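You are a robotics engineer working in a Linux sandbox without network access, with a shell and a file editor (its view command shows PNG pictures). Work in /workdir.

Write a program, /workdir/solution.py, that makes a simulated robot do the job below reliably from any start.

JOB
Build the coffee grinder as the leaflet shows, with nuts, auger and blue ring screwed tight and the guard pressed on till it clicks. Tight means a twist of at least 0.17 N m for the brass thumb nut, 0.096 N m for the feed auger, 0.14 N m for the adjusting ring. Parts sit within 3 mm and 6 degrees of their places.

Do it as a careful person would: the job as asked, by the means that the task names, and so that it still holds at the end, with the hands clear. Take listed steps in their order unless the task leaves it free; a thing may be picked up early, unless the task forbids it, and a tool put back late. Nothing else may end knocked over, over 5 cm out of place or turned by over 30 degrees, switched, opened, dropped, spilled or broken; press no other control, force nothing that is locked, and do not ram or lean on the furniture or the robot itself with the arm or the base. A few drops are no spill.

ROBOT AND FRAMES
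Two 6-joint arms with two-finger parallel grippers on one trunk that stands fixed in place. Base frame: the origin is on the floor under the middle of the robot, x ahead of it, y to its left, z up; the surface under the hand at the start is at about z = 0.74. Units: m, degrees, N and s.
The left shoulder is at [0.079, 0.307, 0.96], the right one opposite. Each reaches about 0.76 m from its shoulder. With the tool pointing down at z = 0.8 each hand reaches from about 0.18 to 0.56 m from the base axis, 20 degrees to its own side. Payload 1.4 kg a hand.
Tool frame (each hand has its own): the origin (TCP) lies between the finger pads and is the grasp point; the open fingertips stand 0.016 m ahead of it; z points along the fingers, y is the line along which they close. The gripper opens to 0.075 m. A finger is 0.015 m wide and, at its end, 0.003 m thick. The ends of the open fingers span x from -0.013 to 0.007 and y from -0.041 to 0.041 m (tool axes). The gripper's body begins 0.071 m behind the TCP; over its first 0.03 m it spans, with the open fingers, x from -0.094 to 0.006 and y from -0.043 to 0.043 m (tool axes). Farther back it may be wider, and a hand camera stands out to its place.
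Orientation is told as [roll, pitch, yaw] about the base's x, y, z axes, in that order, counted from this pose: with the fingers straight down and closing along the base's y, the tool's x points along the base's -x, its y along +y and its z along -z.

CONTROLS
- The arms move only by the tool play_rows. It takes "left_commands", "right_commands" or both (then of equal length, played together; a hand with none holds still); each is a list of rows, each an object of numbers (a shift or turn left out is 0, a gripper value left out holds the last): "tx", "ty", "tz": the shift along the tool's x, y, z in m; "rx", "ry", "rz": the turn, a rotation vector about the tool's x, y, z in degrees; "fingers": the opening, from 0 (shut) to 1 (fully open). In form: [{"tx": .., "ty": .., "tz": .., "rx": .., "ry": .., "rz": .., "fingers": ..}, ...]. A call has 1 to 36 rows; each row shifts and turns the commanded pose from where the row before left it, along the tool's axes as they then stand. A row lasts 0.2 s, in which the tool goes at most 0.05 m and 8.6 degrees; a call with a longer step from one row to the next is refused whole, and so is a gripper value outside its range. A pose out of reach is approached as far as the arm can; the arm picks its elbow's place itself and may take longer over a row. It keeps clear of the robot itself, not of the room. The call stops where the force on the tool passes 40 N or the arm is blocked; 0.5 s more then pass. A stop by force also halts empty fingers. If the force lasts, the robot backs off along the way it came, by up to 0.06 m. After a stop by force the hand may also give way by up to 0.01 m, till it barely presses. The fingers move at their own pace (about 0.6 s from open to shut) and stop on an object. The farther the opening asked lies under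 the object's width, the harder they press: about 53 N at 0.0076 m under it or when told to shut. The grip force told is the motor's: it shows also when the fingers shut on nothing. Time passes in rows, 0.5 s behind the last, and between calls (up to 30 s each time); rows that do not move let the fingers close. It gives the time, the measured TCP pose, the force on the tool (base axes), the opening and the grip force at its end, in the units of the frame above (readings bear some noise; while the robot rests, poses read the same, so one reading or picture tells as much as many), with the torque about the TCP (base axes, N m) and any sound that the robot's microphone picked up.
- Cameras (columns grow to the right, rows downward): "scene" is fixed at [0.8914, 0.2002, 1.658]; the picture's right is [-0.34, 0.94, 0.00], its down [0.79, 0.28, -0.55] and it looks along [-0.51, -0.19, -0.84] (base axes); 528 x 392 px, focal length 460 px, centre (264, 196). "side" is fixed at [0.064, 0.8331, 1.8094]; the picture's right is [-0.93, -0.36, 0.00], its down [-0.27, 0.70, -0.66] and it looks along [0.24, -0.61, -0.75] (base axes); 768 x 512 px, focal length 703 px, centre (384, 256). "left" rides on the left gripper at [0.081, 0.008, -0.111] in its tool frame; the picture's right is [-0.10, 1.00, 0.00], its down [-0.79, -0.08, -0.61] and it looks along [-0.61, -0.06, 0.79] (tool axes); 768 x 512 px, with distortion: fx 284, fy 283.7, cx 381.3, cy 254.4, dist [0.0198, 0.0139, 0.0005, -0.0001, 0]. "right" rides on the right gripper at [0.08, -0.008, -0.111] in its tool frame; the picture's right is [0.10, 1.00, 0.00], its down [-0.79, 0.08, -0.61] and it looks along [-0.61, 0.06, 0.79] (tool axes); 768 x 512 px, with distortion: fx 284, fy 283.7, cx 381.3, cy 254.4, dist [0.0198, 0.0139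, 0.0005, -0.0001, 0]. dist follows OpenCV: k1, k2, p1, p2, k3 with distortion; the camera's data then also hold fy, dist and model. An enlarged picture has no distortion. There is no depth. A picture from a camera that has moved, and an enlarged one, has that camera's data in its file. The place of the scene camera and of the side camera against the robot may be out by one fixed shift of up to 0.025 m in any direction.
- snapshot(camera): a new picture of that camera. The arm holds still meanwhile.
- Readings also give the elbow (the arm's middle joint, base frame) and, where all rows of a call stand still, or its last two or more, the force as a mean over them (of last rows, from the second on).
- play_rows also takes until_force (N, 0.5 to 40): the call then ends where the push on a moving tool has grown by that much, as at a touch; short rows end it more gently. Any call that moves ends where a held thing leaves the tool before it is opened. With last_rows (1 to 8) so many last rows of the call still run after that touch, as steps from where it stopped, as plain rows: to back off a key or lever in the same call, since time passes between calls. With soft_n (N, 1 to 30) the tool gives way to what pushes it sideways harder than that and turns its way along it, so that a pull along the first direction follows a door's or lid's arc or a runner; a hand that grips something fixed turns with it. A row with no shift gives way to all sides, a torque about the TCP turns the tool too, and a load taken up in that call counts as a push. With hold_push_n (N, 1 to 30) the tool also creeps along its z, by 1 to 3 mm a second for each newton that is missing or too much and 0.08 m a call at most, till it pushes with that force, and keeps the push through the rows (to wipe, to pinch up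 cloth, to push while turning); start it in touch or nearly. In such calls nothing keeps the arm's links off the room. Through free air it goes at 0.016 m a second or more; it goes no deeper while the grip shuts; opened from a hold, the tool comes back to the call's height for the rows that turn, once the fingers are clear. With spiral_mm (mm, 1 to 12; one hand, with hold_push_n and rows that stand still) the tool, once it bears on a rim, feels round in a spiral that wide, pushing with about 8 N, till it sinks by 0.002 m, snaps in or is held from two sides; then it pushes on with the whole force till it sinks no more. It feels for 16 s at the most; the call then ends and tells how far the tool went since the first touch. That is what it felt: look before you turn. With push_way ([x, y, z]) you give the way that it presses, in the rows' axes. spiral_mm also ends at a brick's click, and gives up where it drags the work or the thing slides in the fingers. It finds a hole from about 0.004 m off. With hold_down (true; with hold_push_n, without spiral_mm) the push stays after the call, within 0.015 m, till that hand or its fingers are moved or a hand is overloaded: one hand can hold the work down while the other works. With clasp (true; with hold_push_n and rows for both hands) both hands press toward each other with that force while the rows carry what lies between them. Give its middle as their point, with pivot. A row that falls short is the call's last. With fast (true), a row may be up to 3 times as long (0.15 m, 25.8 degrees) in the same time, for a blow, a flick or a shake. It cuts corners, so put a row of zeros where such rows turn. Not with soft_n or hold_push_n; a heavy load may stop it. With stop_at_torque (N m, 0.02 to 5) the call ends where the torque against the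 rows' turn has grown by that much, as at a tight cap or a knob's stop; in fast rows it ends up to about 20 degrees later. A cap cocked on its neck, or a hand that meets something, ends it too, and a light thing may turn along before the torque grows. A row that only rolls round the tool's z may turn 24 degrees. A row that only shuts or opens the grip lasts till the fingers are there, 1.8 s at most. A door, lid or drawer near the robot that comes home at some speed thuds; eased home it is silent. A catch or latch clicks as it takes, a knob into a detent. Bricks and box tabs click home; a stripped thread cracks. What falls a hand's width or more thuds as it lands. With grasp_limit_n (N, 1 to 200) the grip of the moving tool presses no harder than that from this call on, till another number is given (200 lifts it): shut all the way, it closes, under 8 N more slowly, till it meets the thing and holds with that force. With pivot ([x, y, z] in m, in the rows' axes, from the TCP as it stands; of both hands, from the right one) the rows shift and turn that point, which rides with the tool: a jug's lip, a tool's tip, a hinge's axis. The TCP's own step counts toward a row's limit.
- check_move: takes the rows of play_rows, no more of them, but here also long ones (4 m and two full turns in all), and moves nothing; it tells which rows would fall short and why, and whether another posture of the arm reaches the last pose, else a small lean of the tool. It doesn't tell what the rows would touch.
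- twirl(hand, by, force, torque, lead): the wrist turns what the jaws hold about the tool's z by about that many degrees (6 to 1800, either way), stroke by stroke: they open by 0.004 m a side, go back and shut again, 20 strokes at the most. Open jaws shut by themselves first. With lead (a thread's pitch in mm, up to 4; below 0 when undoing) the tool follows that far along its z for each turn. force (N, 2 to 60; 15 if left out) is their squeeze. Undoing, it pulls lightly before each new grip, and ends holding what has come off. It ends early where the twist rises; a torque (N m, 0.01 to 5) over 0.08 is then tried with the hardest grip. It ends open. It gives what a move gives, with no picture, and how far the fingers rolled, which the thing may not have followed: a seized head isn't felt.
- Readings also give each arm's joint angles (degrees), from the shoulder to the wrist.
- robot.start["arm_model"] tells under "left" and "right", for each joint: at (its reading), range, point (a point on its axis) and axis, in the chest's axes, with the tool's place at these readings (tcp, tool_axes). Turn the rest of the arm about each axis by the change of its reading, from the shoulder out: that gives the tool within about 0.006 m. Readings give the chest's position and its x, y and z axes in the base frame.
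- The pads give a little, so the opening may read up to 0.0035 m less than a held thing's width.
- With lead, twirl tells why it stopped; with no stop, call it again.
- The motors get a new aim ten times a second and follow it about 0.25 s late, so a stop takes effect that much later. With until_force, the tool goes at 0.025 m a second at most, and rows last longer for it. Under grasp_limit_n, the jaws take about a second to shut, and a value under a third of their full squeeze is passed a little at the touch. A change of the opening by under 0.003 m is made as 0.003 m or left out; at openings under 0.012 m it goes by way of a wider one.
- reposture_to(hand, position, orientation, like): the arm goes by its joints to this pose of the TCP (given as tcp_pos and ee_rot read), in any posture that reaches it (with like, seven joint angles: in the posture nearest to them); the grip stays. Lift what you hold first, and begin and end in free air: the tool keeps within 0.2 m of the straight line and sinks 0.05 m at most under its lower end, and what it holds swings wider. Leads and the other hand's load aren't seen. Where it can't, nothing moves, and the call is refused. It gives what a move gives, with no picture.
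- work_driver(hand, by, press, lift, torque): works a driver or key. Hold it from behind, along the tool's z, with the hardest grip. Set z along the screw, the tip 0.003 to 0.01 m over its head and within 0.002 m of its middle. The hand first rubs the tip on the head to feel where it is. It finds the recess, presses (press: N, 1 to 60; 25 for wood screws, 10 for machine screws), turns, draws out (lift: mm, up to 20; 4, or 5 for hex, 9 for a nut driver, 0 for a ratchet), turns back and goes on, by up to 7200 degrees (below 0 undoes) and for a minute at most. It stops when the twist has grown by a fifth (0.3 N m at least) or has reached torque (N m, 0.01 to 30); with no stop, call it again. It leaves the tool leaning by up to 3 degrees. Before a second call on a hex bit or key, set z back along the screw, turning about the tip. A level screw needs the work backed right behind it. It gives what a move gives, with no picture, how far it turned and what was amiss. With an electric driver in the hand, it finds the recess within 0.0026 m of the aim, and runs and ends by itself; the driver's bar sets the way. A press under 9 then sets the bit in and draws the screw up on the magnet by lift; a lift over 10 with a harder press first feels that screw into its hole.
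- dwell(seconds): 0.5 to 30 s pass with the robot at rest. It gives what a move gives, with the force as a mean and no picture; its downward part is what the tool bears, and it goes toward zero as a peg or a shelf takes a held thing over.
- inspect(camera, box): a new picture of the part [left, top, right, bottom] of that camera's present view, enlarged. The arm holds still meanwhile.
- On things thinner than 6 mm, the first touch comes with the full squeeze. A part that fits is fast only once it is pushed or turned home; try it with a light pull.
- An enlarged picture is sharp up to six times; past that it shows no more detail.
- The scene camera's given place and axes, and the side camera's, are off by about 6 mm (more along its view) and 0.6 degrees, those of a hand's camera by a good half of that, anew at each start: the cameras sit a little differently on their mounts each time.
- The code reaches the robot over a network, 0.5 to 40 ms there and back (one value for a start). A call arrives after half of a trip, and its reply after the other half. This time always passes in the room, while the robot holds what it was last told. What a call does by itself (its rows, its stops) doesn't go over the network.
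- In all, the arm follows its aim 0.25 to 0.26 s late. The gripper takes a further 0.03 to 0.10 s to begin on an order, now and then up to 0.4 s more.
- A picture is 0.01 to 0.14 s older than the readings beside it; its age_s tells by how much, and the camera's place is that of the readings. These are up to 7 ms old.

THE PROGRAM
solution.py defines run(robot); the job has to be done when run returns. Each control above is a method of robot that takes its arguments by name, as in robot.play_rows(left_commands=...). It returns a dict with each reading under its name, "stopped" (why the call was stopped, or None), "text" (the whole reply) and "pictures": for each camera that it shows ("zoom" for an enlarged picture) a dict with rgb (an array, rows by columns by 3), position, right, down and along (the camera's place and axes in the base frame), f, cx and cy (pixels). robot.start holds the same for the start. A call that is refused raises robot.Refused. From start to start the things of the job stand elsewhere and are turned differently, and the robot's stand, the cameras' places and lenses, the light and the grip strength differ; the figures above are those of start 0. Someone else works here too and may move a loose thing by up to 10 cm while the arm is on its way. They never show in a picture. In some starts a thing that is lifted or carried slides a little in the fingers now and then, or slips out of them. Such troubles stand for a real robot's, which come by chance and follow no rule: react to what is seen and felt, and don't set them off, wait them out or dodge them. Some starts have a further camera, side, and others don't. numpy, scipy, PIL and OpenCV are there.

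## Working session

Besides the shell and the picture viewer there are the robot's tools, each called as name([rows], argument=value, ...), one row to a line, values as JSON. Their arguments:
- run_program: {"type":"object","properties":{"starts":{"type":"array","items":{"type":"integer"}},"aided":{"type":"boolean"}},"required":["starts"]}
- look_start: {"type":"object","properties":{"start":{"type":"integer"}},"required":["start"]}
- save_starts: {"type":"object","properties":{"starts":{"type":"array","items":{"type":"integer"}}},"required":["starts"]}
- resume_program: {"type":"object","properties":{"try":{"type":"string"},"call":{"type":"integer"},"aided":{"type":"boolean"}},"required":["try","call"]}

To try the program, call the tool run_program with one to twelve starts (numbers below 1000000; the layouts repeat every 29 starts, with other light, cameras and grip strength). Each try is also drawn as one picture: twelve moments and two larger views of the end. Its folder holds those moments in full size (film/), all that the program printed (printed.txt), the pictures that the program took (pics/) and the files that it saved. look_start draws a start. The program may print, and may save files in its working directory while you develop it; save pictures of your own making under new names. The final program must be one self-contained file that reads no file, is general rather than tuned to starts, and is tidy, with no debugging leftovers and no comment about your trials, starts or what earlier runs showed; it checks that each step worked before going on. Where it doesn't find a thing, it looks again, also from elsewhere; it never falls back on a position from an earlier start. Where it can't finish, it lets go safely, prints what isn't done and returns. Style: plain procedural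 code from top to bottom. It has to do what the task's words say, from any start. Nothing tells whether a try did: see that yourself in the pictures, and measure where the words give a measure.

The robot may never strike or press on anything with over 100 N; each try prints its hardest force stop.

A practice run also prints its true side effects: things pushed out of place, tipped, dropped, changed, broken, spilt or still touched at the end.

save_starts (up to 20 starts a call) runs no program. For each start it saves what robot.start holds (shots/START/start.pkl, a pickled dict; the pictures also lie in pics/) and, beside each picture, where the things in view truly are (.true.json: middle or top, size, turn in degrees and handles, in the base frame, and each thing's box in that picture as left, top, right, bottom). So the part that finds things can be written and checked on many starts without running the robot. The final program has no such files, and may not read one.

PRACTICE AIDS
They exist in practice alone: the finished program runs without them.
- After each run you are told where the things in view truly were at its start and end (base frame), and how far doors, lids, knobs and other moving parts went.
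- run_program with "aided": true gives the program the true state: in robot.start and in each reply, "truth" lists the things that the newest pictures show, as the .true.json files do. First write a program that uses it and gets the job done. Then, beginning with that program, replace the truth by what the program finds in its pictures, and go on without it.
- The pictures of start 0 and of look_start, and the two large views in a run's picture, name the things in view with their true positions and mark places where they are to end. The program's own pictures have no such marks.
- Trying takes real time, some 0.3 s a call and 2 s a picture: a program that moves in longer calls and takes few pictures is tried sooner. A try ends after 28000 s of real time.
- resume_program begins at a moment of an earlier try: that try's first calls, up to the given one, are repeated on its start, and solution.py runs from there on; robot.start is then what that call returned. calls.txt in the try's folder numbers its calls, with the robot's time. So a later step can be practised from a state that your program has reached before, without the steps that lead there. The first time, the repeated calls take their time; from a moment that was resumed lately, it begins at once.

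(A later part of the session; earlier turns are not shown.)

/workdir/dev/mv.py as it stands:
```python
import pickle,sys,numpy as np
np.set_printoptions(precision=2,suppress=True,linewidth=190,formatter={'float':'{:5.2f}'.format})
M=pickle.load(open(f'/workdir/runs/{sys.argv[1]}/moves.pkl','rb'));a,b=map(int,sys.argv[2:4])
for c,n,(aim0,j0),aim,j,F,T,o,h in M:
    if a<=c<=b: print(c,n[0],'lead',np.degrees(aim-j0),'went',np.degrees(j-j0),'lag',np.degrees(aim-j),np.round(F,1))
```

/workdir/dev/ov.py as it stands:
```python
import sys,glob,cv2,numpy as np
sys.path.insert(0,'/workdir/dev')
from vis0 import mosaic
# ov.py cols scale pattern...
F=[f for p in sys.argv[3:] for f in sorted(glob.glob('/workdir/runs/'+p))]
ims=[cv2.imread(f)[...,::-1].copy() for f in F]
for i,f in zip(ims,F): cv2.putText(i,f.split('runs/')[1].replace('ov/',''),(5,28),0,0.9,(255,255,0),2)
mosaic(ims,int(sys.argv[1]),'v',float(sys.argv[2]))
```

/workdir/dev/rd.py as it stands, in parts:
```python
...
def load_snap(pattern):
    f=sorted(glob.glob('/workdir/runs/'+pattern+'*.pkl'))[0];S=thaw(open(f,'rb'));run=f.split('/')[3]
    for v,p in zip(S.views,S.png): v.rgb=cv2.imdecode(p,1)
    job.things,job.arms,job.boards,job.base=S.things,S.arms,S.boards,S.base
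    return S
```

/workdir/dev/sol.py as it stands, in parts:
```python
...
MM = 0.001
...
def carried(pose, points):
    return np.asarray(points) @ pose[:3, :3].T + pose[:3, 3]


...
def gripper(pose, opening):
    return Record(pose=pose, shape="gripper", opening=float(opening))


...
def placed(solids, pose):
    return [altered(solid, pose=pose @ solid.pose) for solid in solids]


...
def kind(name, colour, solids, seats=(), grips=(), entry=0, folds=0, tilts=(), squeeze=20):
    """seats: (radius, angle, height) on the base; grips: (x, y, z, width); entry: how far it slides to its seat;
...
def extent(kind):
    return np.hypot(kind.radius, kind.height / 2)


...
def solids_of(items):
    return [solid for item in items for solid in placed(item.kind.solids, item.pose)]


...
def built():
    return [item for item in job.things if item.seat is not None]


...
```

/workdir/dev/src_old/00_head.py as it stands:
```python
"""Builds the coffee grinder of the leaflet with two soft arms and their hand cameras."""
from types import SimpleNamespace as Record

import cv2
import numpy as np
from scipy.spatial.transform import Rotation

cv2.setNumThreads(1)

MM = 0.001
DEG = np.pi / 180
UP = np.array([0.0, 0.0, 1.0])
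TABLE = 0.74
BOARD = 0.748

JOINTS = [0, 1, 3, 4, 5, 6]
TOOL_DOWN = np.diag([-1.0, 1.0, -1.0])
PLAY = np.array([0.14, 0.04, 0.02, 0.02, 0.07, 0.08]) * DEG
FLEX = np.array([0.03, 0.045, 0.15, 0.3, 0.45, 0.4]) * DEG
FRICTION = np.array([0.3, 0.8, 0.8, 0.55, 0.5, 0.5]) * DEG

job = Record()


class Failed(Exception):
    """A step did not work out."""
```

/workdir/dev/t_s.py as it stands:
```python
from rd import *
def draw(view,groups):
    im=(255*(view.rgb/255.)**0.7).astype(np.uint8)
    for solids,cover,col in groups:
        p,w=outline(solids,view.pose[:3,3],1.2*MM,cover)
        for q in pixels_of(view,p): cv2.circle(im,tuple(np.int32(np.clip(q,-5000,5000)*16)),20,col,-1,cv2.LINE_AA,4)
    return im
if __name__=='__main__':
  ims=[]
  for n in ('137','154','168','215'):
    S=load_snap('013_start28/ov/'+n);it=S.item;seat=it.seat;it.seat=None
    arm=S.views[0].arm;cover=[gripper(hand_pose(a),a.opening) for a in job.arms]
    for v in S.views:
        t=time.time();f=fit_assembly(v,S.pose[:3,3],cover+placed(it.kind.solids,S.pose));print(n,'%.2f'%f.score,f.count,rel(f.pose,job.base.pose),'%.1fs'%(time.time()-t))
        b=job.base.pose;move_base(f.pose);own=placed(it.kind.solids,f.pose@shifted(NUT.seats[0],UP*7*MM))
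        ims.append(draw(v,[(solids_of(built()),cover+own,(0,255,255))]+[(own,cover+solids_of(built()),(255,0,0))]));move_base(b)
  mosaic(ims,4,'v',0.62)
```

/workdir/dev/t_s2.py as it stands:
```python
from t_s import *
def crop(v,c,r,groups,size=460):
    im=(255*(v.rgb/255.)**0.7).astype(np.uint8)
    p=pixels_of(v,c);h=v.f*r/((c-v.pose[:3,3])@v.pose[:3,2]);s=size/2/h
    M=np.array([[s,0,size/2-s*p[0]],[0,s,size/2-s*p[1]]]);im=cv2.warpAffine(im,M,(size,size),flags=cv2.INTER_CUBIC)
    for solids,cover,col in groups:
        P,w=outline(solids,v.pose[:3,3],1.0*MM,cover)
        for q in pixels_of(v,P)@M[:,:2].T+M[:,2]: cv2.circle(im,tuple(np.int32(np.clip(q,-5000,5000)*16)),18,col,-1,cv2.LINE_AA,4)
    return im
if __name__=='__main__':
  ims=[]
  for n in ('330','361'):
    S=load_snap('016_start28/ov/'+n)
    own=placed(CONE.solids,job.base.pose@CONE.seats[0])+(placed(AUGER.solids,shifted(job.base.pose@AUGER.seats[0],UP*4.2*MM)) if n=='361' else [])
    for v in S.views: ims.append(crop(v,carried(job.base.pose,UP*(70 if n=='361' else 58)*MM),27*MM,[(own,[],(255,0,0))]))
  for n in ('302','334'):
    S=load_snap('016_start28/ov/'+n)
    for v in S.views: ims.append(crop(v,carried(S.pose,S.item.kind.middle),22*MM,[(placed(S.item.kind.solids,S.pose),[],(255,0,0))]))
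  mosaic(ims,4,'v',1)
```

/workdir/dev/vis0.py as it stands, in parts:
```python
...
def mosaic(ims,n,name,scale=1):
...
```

resume_program(try="017_start28", call=423)

```text
start 28: the program ran to its end; ended at 753 s after 30 calls; force stops 0; side effects: gr spring1 is still touched; picture: runs/018_start28/film.png
truly, at the start (base frame, m): grinder base middle [0.494, 0.11, 0.779], turned -99.0 degrees; drive gear middle [0.351, 0.269, 0.757], turned -30.0 degrees; grinding chamber middle [0.521, 0.34, 0.772], turned -90.0 degrees; felt washer middle [0.431, 0.28, 0.757], turned -90.0 degrees; paddle wheel middle [0.421, 0.36, 0.759], turned -90.0 degrees; cone burr middle [0.341, 0.39, 0.764], turned -90.0 degrees; short spring middle [0.475, -0.322, 0.747], turned -139.0 degrees; short spring middle [0.355, -0.135, 0.755], turned 15.0 degrees; short spring middle [0.371, -0.308, 0.755], turned 73.0 degrees; burr carrier middle [0.521, -0.062, 0.759], turned -168.0 degrees; ring burr middle [0.493, 0.474, 0.76], turned 13.0 degrees; hopper gasket middle [0.416, -0.19, 0.753], turned -90.0 degrees; brass thumb nut middle [0.298, -0.033, 0.751], turned 61.0 degrees; brass thumb nut middle [0.563, -0.303, 0.755], turned -81.0 degrees; feed auger middle [0.304, 0.533, 0.749], turned -171.0 degrees; adjusting ring middle [0.416, -0.049, 0.756], turned 26.0 degrees
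truly, at the end (base frame, m): grinder base middle [0.494, 0.11, 0.779], turned -99.0 degrees; grinding chamber middle [0.489, 0.112, 0.793], turned -99.0 degrees; paddle wheel middle [0.494, 0.11, 0.785], turned -114.0 degrees; cone burr middle [0.494, 0.11, 0.798], turned -136.0 degrees; short spring middle [0.53, 0.104, 0.817], turned -160.0 degrees; short spring middle [0.355, -0.135, 0.755], turned 15.0 degrees; short spring middle [0.371, -0.308, 0.755], turned 73.0 degrees; burr carrier middle [0.521, -0.062, 0.759], turned -168.0 degrees; ring burr middle [0.493, 0.474, 0.76], turned 13.0 degrees; hopper gasket middle [0.416, -0.19, 0.753], turned -90.0 degrees; brass thumb nut middle [0.298, -0.033, 0.751], turned 61.0 degrees; brass thumb nut middle [0.483, 0.043, 0.779], turned -55.0 degrees; feed auger middle [0.494, 0.11, 0.818], turned 45.0 degrees; adjusting ring middle [0.416, -0.049, 0.756], turned 26.0 degrees; finger guard middle [0.516, -0.22, 0.76], turned -90.0 degrees; grinder leaflet middle [0.77, 0.093, 0.873], turned -96.0 degrees
427 t715 r276 study short spring 0.44 moved [ 4.   0.3 -1.6] at [ 476.5 -316.3  745.5] tilt 13
427 t715 r276 plan short spring r c4.8 [l22 r0 y68]->[l35 r0 y0] stop 0 w10 g[ 5.  0. 19.]
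432 t722 r285   settle 2 moves from [ 4.7 -0.2  2. ] to 1.2 [-1.1  0.2 -4.4] [-0.01  1.05 -0.2 ]
436 t726 r300   settle 3 moves from [-0.2  0.  -2.6] to 2.5 [-0.2  0.8 -2.2] [0.99 1.38 0.46]
437 t728 r303   shut F [ 0.1 -0.8  0.3] T [ 0.01  0.02 -0.01] open 8.5 grip 27
443 t737 r328  held 0.52 views [0.54 0.61] grasp change [ 0.8 -0.3 -1.3] [-0.24 -2.84  0.37] base [-2.9 -1.2 -0.7] tilt 0.5 spin 0.7
451 t751 r352   settle 8 moves from [ 5.1  3.9 -5.5] to 1.9 [-0.3 -0.5 -0.4] [-1.4   3.28 -2.07]
453 t753 r360   sink 12.4 went [ -1.6  -1.6 -13.4] F [-0.3 -0.8  1.1] T [0.01 0.06 0.  ] open 8.5 grip 27
Traceback (most recent call last):
  File "solution.py", line 1828, in run
    item,way,seat=simple(SPRING,n);lower_on(way.arm,way,seat);checkpoint('spring')
                                   ~~~~~~~~^^^^^^^^^^^^^^^^^^
  File "solution.py", line 1636, in lower_on
    glide(arm, shifted(lined_up(arm, seat), UP * (way.stop - 1 * MM * (way.stop == 0))))
    ~~~~~^^^^^^^^^^^^^^^^^^^^^^^^^^^^^^^^^^^^^^^^^^^^^^^^^^^^^^^^^^^^^^^^^^^^^^^^^^^^^^^
  File "solution.py", line 331, in glide
    path = joint_path(arm, [between(start, goal, share) for share in (0.25, 0.5, 0.75, 1)])
  File "solution.py", line 324, in joint_path
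    raise Failed("a move is out of the %s arm's reach" % arm.name)
<run_path>.Failed: a move is out of the right arm's reach
```

```bash
cd /workdir; grep -v settle runs/018_start28/printed.txt | cut -c1-150 | head -32;  python3 dev/ov.py 2 0.6 '018_start28/ov/*_[hs]e*.jpg'
```

```text
427 t715 r276 study short spring 0.44 moved [ 4.   0.3 -1.6] at [ 476.5 -316.3  745.5] tilt 13
427 t715 r276 plan short spring r c4.8 [l22 r0 y68]->[l35 r0 y0] stop 0 w10 g[ 5.  0. 19.]
437 t728 r303   shut F [ 0.1 -0.8  0.3] T [ 0.01  0.02 -0.01] open 8.5 grip 27
443 t737 r328  held 0.52 views [0.54 0.61] grasp change [ 0.8 -0.3 -1.3] [-0.24 -2.84  0.37] base [-2.9 -1.2 -0.7] tilt 0.5 spin 0.7
453 t753 r360   sink 12.4 went [ -1.6  -1.6 -13.4] F [-0.3 -0.8  1.1] T [0.01 0.06 0.  ] open 8.5 grip 27
Traceback (most recent call last):
  File "solution.py", line 1828, in run
    item,way,seat=simple(SPRING,n);lower_on(way.arm,way,seat);checkpoint('spring')
                                   ~~~~~~~~^^^^^^^^^^^^^^^^^^
  File "solution.py", line 1636, in lower_on
    glide(arm, shifted(lined_up(arm, seat), UP * (way.stop - 1 * MM * (way.stop == 0))))
    ~~~~~^^^^^^^^^^^^^^^^^^^^^^^^^^^^^^^^^^^^^^^^^^^^^^^^^^^^^^^^^^^^^^^^^^^^^^^^^^^^^^^
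  File "solution.py", line 331, in glide
    path = joint_path(arm, [between(start, goal, share) for share in (0.25, 0.5, 0.75, 1)])
  File "solution.py", line 324, in joint_path
    raise Failed("a move is out of the %s arm's reach" % arm.name)
<run_path>.Failed: a move is out of the right arm's reach
```

```bash
cd /workdir/dev; python3 mv.py 018_start28 428 453; cat > t_s5.py <<'E'
from t_s2 import *
ims=[]
for n in sys.argv[2:]:
  S=load_snap(n);rest=solids_of([i for i in built() if i is not S.item]);hands=[gripper(v.hand,v.opening) for v in S.views] if 'study' not in glob.glob('/workdir/runs/'+n+'*.pkl')[0] else []
  for v in S.views: ims.append(crop(v,carried(S.pose,S.item.kind.middle),extent(S.item.kind)+float(sys.argv[1])*MM,[(placed(S.item.kind.solids,S.pose),rest+hands,(255,0,0)),(rest,hands+placed(S.item.kind.solids,S.pose),(0,255,255))]))
mosaic(ims,4,'v',1)
E
python3 t_s5.py 14 018_start28/ov/427 018_start28/ov/443
```

```text
428 r lead [ 0.84  8.62 -7.93  5.73 -8.00 -27.98] went [ 0.55  7.60 -6.69  5.18 -7.50 -27.59] lag [ 0.29  1.02 -1.25  0.55 -0.51 -0.39] [-1.50 -1.10  0.40]
430 r lead [ 0.00  3.09  1.02 -3.28 -0.03  0.91] went [-0.23  2.15  1.15 -2.82  0.03  0.67] lag [ 0.23  0.95 -0.13 -0.46 -0.06  0.24] [-0.10 -0.70  0.30]
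431 r lead [ 0.00 -0.17 -0.22 -1.44 -0.03 -0.09] went [-0.11 -0.14  0.32 -0.98  0.04 -0.10] lag [ 0.12 -0.03 -0.54 -0.46 -0.07  0.01] [ 0.80 -0.30  0.20]
432 r lead [ 0.00 -1.75 -0.22 -0.02 -0.84 -0.94] went [-0.03 -0.98 -0.05  0.13 -0.37 -0.46] lag [ 0.04 -0.77 -0.17 -0.14 -0.47 -0.47] [ 0.60 -1.10 -0.10]
433 r lead [ 0.66  3.15 -1.29 -1.05  0.70  0.74] went [ 0.52  1.65 -0.25 -0.83  0.70  0.90] lag [ 0.14  1.50 -1.04 -0.23  0.00 -0.16] [-1.50 -0.60  1.50]
434 r lead [ 1.72 -0.05 -0.22 -0.01  3.68  0.64] went [ 1.38 -0.20 -0.10  0.08  3.26  0.63] lag [ 0.34  0.15 -0.13 -0.09  0.41  0.01] [-0.40  0.00  2.70]
435 r lead [-1.39 -0.05  1.24 -1.77 -2.59 -0.94] went [-1.02 -0.35  1.01 -1.19 -1.69 -0.36] lag [-0.37  0.30  0.23 -0.58 -0.90 -0.58] [ 0.90 -0.40  0.80]
436 r lead [-0.68 -0.05  1.04 -1.64 -1.71 -0.83] went [-0.51 -0.35  0.92 -1.12 -1.15 -0.26] lag [-0.17  0.31  0.12 -0.52 -0.57 -0.57] [ 0.60 -0.60  3.50]
437 r lead [-0.17  0.31  0.12 -0.52 -0.57 -0.57] went [-0.05 -0.05  0.14 -0.05 -0.07 -0.22] lag [-0.12  0.36 -0.02 -0.47 -0.50 -0.35] [ 0.10 -0.80  0.30]
438 r lead [ 0.03 -4.55 -2.21  5.46 -0.11 -0.14] went [ 0.07 -4.03 -0.98  4.85  0.02 -0.04] lag [-0.04 -0.52 -1.23  0.61 -0.13 -0.10] [-0.60  0.60 -0.80]
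439 l lead [-51.37 -58.35 64.52  0.08  1.36 -23.92] went [-51.04 -58.21 64.37  0.47  1.21 -23.28] lag [-0.33 -0.13  0.15 -0.39  0.14 -0.64] [ 0.60 -0.10 -0.40]
440 r lead [47.27 28.59 -60.96  7.74 22.60 69.59] went [47.26 27.11 -59.27  7.03 22.29 69.68] lag [ 0.01  1.48 -1.69  0.71  0.31 -0.09] [ 0.80  1.30  0.50]
441 l lead [26.20 -5.97 -3.08 -25.82 -33.83 -13.61] went [26.17 -5.45 -2.55 -25.44 -32.92 -12.32] lag [ 0.03 -0.51 -0.53 -0.39 -0.91 -1.29] [-1.60  0.60 -1.10]
444 r lead [ 0.01  3.11 -3.31 -0.02 -0.11 -1.14] went [ 0.11  2.53 -3.36  0.19  0.02 -0.69] lag [-0.11  0.57  0.05 -0.21 -0.14 -0.44] [ 1.40  1.50  1.30]
445 r lead [ 0.01 -0.04  0.72 -0.01 -0.11 -1.57] went [-0.06 -0.02  0.23  0.24 -0.12 -0.88] lag [ 0.07 -0.02  0.49 -0.25  0.00 -0.69] [ 1.10 -0.30  0.60]
446 r lead [ 0.01 -0.04 -0.18 -0.02 -0.11 -0.91] went [-0.02  0.08 -0.33  0.46  0.02 -0.10] lag [ 0.03 -0.12  0.16 -0.48 -0.13 -0.81] [-0.60 -0.20 -0.70]
447 r lead [ 0.01 -0.04 -0.18 -0.02 -0.11 -1.01] went [ 0.00  0.14 -1.26  0.91 -0.02 -0.31] lag [ 0.00 -0.19  1.09 -0.93 -0.09 -0.70] [ 0.60 -0.20  0.20]
448 r lead [ 0.01  1.33 -0.18 -0.01 -0.11  0.67] went [ 0.14 -0.02  1.06 -0.73  0.02  0.60] lag [-0.14  1.35 -1.24  0.72 -0.13  0.07] [ 2.70  2.60  1.00]
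449 r lead [ 0.01  0.11 -1.23 -0.03 -0.11 -1.77] went [-0.07  0.04 -0.36  0.03  0.01 -0.97] lag [ 0.07  0.07 -0.87 -0.05 -0.12 -0.81] [-0.70 -0.30 -0.30]
450 r lead [ 0.01  0.11 -0.22 -0.02 -0.11 -1.06] went [-0.05  0.05 -0.23  0.18 -0.04 -0.34] lag [ 0.06  0.06  0.00 -0.20 -0.08 -0.72] [-1.40 -1.40 -0.90]
451 r lead [ 0.01  0.11 -0.22 -0.02 -0.11  0.60] went [ 0.03 -0.05  0.11 -0.29  0.02  0.47] lag [-0.03  0.16 -0.33  0.27 -0.14  0.13] [ 1.10  0.60  0.60]
452 r lead [ 0.01  2.46 -0.22  0.00 -0.11 -0.30] went [ 0.02  1.37 -1.57  1.13 -0.02  0.03] lag [-0.01  1.09  1.35 -1.13 -0.09 -0.33] [-0.20 -0.10  3.60]
453 r lead [ 0.01  1.96 -0.22 -0.01 -0.11 -0.30] went [-0.00  0.37  0.75 -0.74  0.01 -0.01] lag [ 0.01  1.58 -0.97  0.73 -0.12 -0.29] [-0.30 -0.80  1.10]
```

View /workdir/pics/v.png

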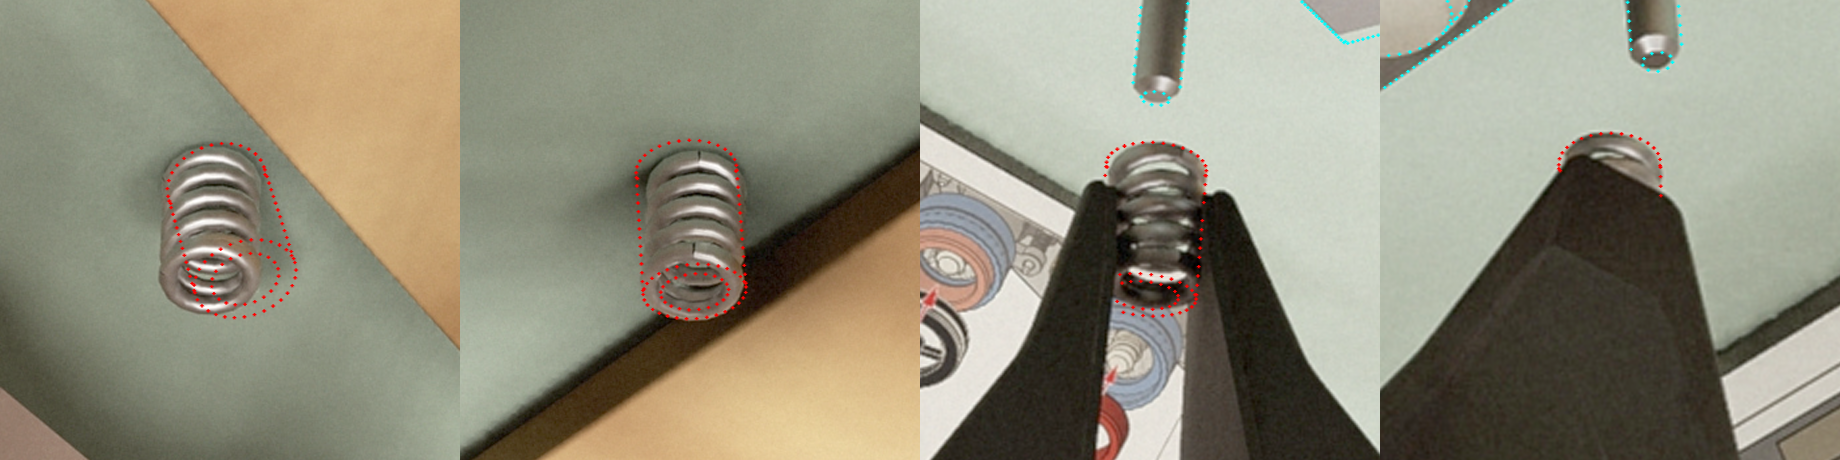

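```bash
cd /workdir && wc -l src/*.py dev/*.py
```

```text
    48 src/00_head.py
    92 src/10_geom.py
   105 src/20_arm.py
   112 src/25_move.py
    53 src/30_cam.py
   159 src/32_solid.py
   106 src/34_fit.py
    82 src/36_parts.py
    97 src/40_calib.py
   318 src/42_find.py
   194 src/50_plan.py
   151 src/60_look.py
   188 src/70_work.py
    31 dev/ba.py
     6 dev/build.py
    99 dev/devkit.py
     5 dev/ed.py
    42 dev/fitk.py
     7 dev/fitk2.py
    46 dev/fitk3.py
    49 dev/kin0.py
    28 dev/lib0.py
    78 dev/lib1.py
    26 dev/logs.py
   103 dev/meas.py
    37 dev/mock.py
     5 dev/mv.py
     8 dev/ov.py
    16 dev/plot.py
    14 dev/rd.py
    50 dev/sfm.py
  1705 dev/sol.py
    25 dev/surveys.py
    21 dev/t_abs.py
    41 dev/t_abs2.py
    13 dev/t_b.py
    14 dev/t_b2.py
    32 dev/t_c.py
    17 dev/t_cal.py
    12 dev/t_d1.py
    31 dev/t_d2.py
    22 dev/t_d3.py
    19 dev/t_d4.py
    16 dev/t_e.py
    15 dev/t_f.py
    20 dev/t_f2.py
    24 dev/t_f3.py
    13 dev/t_f4.py
    60 dev/t_flex.py
    94 dev/t_gba.py
    14 dev/t_k.py
    25 dev/t_lag.py
    10 dev/t_lay.py
    40 dev/t_lm.py
    35 dev/t_m.py
    19 dev/t_o.py
    19 dev/t_p.py
     4 dev/t_p2.py
    17 dev/t_q.py
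    17 dev/t_s.py
    19 dev/t_s2.py
    17 dev/t_s3.py
    17 dev/t_s4.py
     6 dev/t_s5.py
     3 dev/t_s6.py
    17 dev/t_sv.py
     6 dev/t_v.py
     6 dev/t_v2.py
    21 dev/tri.py
    34 dev/vis0.py
    55 dev/x1.py
    36 dev/x2.py
    19 dev/x3.py
    26 dev/x4.py
  5031 total
```

```bash
cd /workdir && cat src/00_head.py src/10_geom.py src/20_arm.py src/25_move.py
```

```text
"""Builds the coffee grinder of the leaflet with two soft arms and their hand cameras."""
import cv2
import numpy as np
from scipy.spatial.transform import Rotation

cv2.setNumThreads(1)

MM = 0.001
DEG = np.pi / 180
UP = np.array([0.0, 0.0, 1.0])
TABLE = 0.74
BOARD = 0.748

JOINTS = [0, 1, 3, 4, 5, 6]
SQUARE = np.array([0, 0, 90, 90, 90, 0]) * DEG
TOOL_DOWN = np.diag([-1.0, 1.0, -1.0])
OPEN = 75 * MM
TIP = 15.5 * MM

# Per joint: the gears' play, the sag per metre of lever, how far a move down or up ends behind its aim, the least move that
# breaks the friction, how much a move scatters, and the stiffness (N m per radian).
PLAY = np.array([0.14, 0.04, 0.02, 0.02, 0.07, 0.08]) * DEG
FLEX = np.array([0, 2.3, 0, 8.5, 11.5, 15]) * DEG
LAG = np.array([[0.3, 1.25, 0.5, 0.35, 0.4, 0.5], [0.3, 0.8, 0.5, 0.35, 0.4, 0.4]]) * DEG
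LEAST = np.array([0.15, 0.4, 0.5, 0.5, 0.3, 0.3]) * DEG
SCATTER = np.array([0.08, 0.25, 0.3, 0.3, 0.15, 0.15]) * DEG
STIFFNESS = np.array([90, 120, 90, 25, 9, 9])

# How far a fit may take a thing: shifts along x, y, z and turns about them.
LYING_FLAT = (8 * MM, 8 * MM, 4 * MM, 0.7 * DEG, 0.7 * DEG, 10 * DEG)
LYING_ANYHOW = (6 * MM, 6 * MM, 4 * MM, 15 * DEG, 15 * DEG, 15 * DEG)


class Record:
    def __init__(self, **fields):
        vars(self).update(fields)


class Failed(Exception):
    """A step did not work out."""


def altered(record, **fields):
    return Record(**{**vars(record), **fields})


job = Record()


# ---------------------------------------------------------------- geometry

def norm(v):
    return float(np.sqrt(np.dot(v, v)))


def flat_length(v):
    return np.sqrt(dot(v[..., :2], v[..., :2]))


def unit(v):
    v = np.asarray(v, float)
    return v / np.maximum(np.sqrt(dot(v, v)), 1e-12)[..., None]


def dot(a, b):
    return np.einsum("...i,...i->...", a, b)


def cross(a, b):
    a, b = np.asarray(a), np.asarray(b)
    return a[..., [1, 2, 0]] * b[..., [2, 0, 1]] - a[..., [2, 0, 1]] * b[..., [1, 2, 0]]


def turn(vector):
    return cv2.Rodrigues(np.asarray(vector, float))[0]


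def turn_vector(matrix):
    return Rotation.from_matrix(matrix).as_rotvec()


def wrap(angle, period=2 * np.pi):
    return (angle + period / 2) % period - period / 2


def angle_between(a, b):
    return float(np.arctan2(norm(cross(a, b)), np.dot(a, b)))


def heading(v):
    return float(np.arctan2(v[1], v[0]))


def level(angle):
    return np.array([np.cos(angle), np.sin(angle), 0.0])


def slant(pose):
    return angle_between(pose[:3, 2], UP)


def frame(rotation=None, origin=(0, 0, 0)):
    pose = np.eye(4)
    pose[:3, 3] = origin
    if rotation is not None:
        pose[:3, :3] = rotation
    return pose


def inverse(pose):
    return frame(pose[:3, :3].T, -pose[:3, :3].T @ pose[:3, 3])


def carried(pose, points):
    return np.asarray(points) @ pose[:3, :3].T + pose[:3, 3]


def shifted(pose, shift):
    return frame(pose[:3, :3], pose[:3, 3] + shift)


def turned(pose, vector, centre):
    rotation = turn(vector)
    return frame(rotation @ pose[:3, :3], centre + rotation @ (pose[:3, 3] - centre))


def swing(a, b):
    """The shortest turn that takes direction a to direction b."""
    return unit(cross(a, b)) * angle_between(a, b)


def between(a, b, share):
    rotation = a[:3, :3] @ turn(share * turn_vector(a[:3, :3].T @ b[:3, :3]))
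    return frame(rotation, a[:3, 3] + share * (b[:3, 3] - a[:3, 3]))


def tool_pose(position, yaw, lean=0.0, roll=0.0):
    """Fingers down, the camera looking along yaw; lean tips the fingers that way."""
    return frame(turn(UP * yaw) @ turn([0, -lean, 0]) @ turn([roll, 0, 0]) @ TOOL_DOWN, position)


# ---------------------------------------------------------------- the arms' kinematics

def make_arm(name, start):
    model = start["arm_model"][name]
    chest = np.array([0.0, 0.0, round(start["chest position"][2], 2)])
    axes = Rotation.from_matrix(np.array(model["tool_axes"]).T).as_matrix()
    arm = Record(name=name, side=1 if name == "left" else -1, at=np.radians(model["at"])[JOINTS],
                 range=np.radians(model["range"])[JOINTS], points=np.array(model["point"])[JOINTS] + chest,
                 axes=unit(np.array(model["axis"])[JOINTS]), tool=frame(axes, model["tcp"] + chest),
                 stand=np.eye(4), offset=np.zeros(6), play=np.zeros(6), lag=LAG.copy(), held=None)
    arm.told_mount = inverse(arm.tool) @ told_camera(start["pictures"][name])
    arm.mount = arm.told_mount.copy()
    arm.joints, arm.aim = arm.at.copy(), arm.at.copy()
    tool, arm.square, _ = chain(arm, SQUARE)
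    arm.wrist = carried(inverse(tool), [*arm.square[5, :2], arm.square[4, 2]])
    return arm


def told_camera(picture):
    axes = np.stack([picture["right"], picture["down"], picture["along"]], 1)
    return frame(Rotation.from_matrix(axes).as_matrix(), picture["position"])


def chain(arm, joints):
    """The tool's pose, and each joint's point and axis."""
    rotation, shift = arm.stand[:3, :3], arm.stand[:3, 3]
    points, axes = np.empty((6, 3)), np.empty((6, 3))
    for k in range(6):
        points[k], axes[k] = rotation @ arm.points[k] + shift, rotation @ arm.axes[k]
        rotation = rotation @ turn(arm.axes[k] * (joints[k] - arm.at[k]))
        shift = points[k] - rotation @ arm.points[k]
    return frame(rotation, shift) @ arm.tool, points, axes


def jacobian(point, points, axes):
    return np.vstack([cross(axes, point - points).T, axes.T])


def pose_error(goal, pose):
    rotation = cv2.Rodrigues(goal[:3, :3] @ pose[:3, :3].T)[0][:, 0]
    return np.concatenate([goal[:3, 3] - pose[:3, 3], rotation])


def postures(arm, goals):
    """The true joint angles for tool poses, and how far they lie within the arm's range (below 0: out of reach)."""
    goals, (foot, shoulder, elbow, cuff, wrist, _) = inverse(arm.stand) @ goals, arm.square
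    x, z = goals[..., :3, 0], goals[..., :3, 2]
    centre = goals[..., :3, :3] @ arm.wrist + goals[..., :3, 3] - foot
    out = unit(centre * [1, 1, 0])
    across = cross(UP, out)
    roll = np.arcsin(np.clip(dot(z, across), -1, 1))
    pitch = np.arctan2(-dot(z, out), -z[..., 2])
    back = -out * np.cos(pitch)[..., None] + UP * np.sin(pitch)[..., None]
    spin = np.arctan2(dot(cross(back, x), z), dot(back, x))
    ahead = dot(centre, out) + (cuff - wrist)[2] * np.sin(pitch) - (shoulder - foot)[0]
    above = centre[..., 2] + (cuff - wrist)[2] * np.cos(pitch) - (shoulder - foot)[2]
    upper, fore = norm(elbow - shoulder), norm(cuff - elbow)
    bend = np.arccos(np.clip((ahead ** 2 + above ** 2 - upper ** 2 - fore ** 2) / (2 * upper * fore), -1, 1))
    second = np.arctan2(ahead, above) - np.arctan2(fore * np.sin(bend), upper + fore * np.cos(bend))
    third = bend + np.arctan2((cuff - elbow)[2], (cuff - elbow)[0])
    joints = np.stack([-arm.side * np.arctan2(out[..., 1], out[..., 0]), second, third,
                       wrap(pitch + np.pi - second - third), np.pi / 2 + arm.side * roll, -arm.side * spin], -1)
    room = np.minimum(joints - np.maximum(arm.offset, 0) - arm.range[:, 0],
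                      arm.range[:, 1] - joints + np.minimum(arm.offset, 0)).min(-1)
    return joints, np.minimum(np.minimum(room, bend - 15 * DEG), 60 * DEG - np.abs(roll)) - 3 * DEG


def track_joints(arm, told, angles, turn_noise):
    """Merges the read pose and the read joint angles, and follows the play in the gears."""
    pose, points, axes = chain(arm, angles)
    weight = 1 / np.array([0.1 * MM] * 3 + [turn_noise] * 3 + [0.05 * DEG] * 6)
    slope = np.vstack([jacobian(pose[:3, 3], points, axes), np.eye(6)]) * weight[:, None]
    error = np.concatenate([pose_error(arm.stand @ told, pose), np.zeros(6)]) * weight
    joints = angles + np.linalg.lstsq(slope, error, rcond=None)[0]
    arm.play = np.clip(arm.play + joints - arm.joints, -PLAY, PLAY)
    arm.joints = joints


def sag(arm, joints):
    """How far the links bend under their weight."""
    pose, points, axes = chain(arm, joints)
    centres = np.array([points[3]] * 3 + [carried(pose, [-0.035, 0, -0.12])] * 3)
    return -FLEX * cross(axes, centres - points)[:, 2]


def true_joints(arm):
    return arm.joints - arm.play + arm.offset + sag(arm, arm.joints)


def motor_joints(arm, joints):
    return joints - arm.offset - sag(arm, joints - arm.offset)


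def hand_pose(arm):
    return chain(arm, true_joints(arm))[0]


def bearing(arm, point):
    return heading(point - arm.square[0])


def span(arm, point):
    return norm((point - arm.square[0])[:2])


# ---------------------------------------------------------------- moving

def take_readings(reply):
    for arm in job.arms:
        axes = Rotation.from_euler("xyz", reply[arm.name + "_ee_rot"], degrees=True).as_matrix() @ TOOL_DOWN
        angles = np.radians(reply[arm.name + "_joint angles"])[JOINTS]
        track_joints(arm, frame(axes, reply[arm.name + "_tcp_pos"]), angles, 0.04 * DEG)
        arm.opening = reply[arm.name + "_opening"]
        arm.force = np.array(reply[arm.name + "_wrist_force"])
        arm.torque = np.array(reply[arm.name + "_torque"])
    job.reply = reply


def send(arm, aims, opening=None, pace=1, **options):
    """Plays motor aims as rows."""
    rows, pose = [], chain(arm, arm.aim)[0]
    for aim in aims:
        goal = chain(arm, aim)[0]
        step = inverse(pose) @ goal
        count = int(max(norm(step[:3, 3]) / 0.048, norm(turn_vector(step[:3, :3])) / (8.4 * DEG)) / pace) + 1
        for later in [between(pose, goal, k / count) for k in range(1, count + 1)]:
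            step, pose = inverse(pose) @ later, later
            values = np.concatenate([step[:3, 3], turn_vector(step[:3, :3]) / DEG])
            rows.append(dict(zip(("tx", "ty", "tz", "rx", "ry", "rz"), values.tolist())))
    if opening is not None:
        rows[0]["fingers"] = float(np.clip(opening / OPEN, 0, 1))
    if pace > 1:
        options["fast"] = True
    for first in range(0, len(rows), 36):
        reply = job.robot.play_rows(**{arm.name + "_commands": rows[first:first + 36]}, **options)
        take_readings(reply)
        if reply["stopped"] or "out of reach" in reply["text"]:
            arm.aim = arm.joints.copy()
            if "stop_at_torque" in options and "torque" in str(reply["stopped"]):
                return True
            raise Failed("the %s arm stopped: %s" % (arm.name, reply["stopped"] or "out of reach"))
    arm.aim = aims[-1].copy()
    return False


def set_fingers(arm, opening, force=200):
    send(arm, [arm.aim], opening, grasp_limit_n=force)


def follow(arm, path, opening=None, push=None, learn=False, pace=1, **options):
    """Moves through true joint angles. Each aim leads by what friction takes, and by what the push (N) needs."""
    now = true_joints(arm)
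    path = np.array([now, *path])
    poses = np.array([chain(arm, joints)[0] for joints in path])
    lengths = [max(norm(step[:3]) / 0.03, norm(step[3:]) / (5.5 * DEG), 1e-6) / pace
               for step in map(pose_error, poses[1:], poses[:-1])]
    marks = np.concatenate([[0], np.cumsum(lengths)])
    share = np.linspace(0, 1, int(marks[-1]) + 4)[1:]
    path = np.array([np.interp(share * share * (3 - 2 * share) * marks[-1], marks, column) for column in path.T]).T
    aims, last, way = [], now, np.zeros(6)
    for k, joints in enumerate(path):
        coming = path[min(k + 2, len(path) - 1)] - last
        way = np.where(np.abs(coming) > 0.5 * LEAST, np.sign(coming), way)
        last = np.where(way != 0, joints, last)
        lead = np.select([way < 0, way > 0], [-arm.lag[0] - PLAY, arm.lag[1] + PLAY], arm.play + (arm.lag[1] - arm.lag[0]) / 2)
        aim = motor_joints(arm, last) + lead
        if push is not None:
            pose, points, axes = chain(arm, joints)
            aim += jacobian(pose[:3, 3], points, axes)[:3].T @ push / STIFFNESS * share[k]
        aims.append(aim)
    stopped = send(arm, aims, opening, pace, **options)
    if learn:
        went, ways = true_joints(arm) - now, np.array([[-1], [1]])
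        seen = ways * (arm.aim - arm.joints) + 0.2 * DEG * (np.abs(went) < 0.3 * LEAST)
        rate = 0.5 if np.abs(went).max() < 3 * DEG else 0.15
        arm.lag = np.clip(arm.lag + rate * (way == ways) * np.clip(seen - arm.lag, -LAG, LAG), 0.2 * LAG, 2.2 * LAG)
    return stopped


def joint_path(arm, poses):
    joints, room = postures(arm, np.array(poses))
    if room.min() < -2.5 * DEG:
        raise Failed("a move is out of the %s arm's reach" % arm.name)
    return joints


def glide(arm, goal, opening=None, push=None, learn=False, pace=1):
    """A straight move."""
    start = hand_pose(arm)
    path = joint_path(arm, [between(start, goal, share) for share in (0.25, 0.5, 0.75, 1)])
    follow(arm, path, opening, push, learn, pace)


def settle(arm, goal, point, weight, tries=5):
    """Nudges as few joints as will do until the tool stands at goal. The error that counts is weight times the
    shift of point (tool axes) and the turn; it is to get below 1."""
    choices = (np.arange(1, 64)[:, None] >> np.arange(6)) & 1 > 0
    for attempt in range(tries + 1):
        now = true_joints(arm)
        pose, points, axes = chain(arm, now)
        error = weight @ pose_error(goal @ frame(None, point), pose @ frame(None, point))
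        if norm(error) < 1 or attempt == tries:
            return norm(error)
        slope, options = weight @ jacobian(carried(pose, point), points, axes), []
        for moving in choices:
            step = np.zeros(6)
            some = slope[:, moving]
            step[moving] = np.linalg.solve(some.T @ some + np.eye(moving.sum()) / (4 * DEG) ** 2, some.T @ error)
            step = np.sign(step) * np.maximum(np.abs(step), LEAST)
            options.append((norm(error - slope @ step) ** 2 + ((slope * SCATTER * moving) ** 2).sum(), step))
        follow(arm, [now + min(options, key=lambda option: option[0])[1]], learn=True)


def tolerance(level_mm, height_mm, tilt, spin):
    return np.diag(1 / np.array([level_mm * MM, level_mm * MM, height_mm * MM, tilt * DEG, tilt * DEG, spin * DEG]))
```

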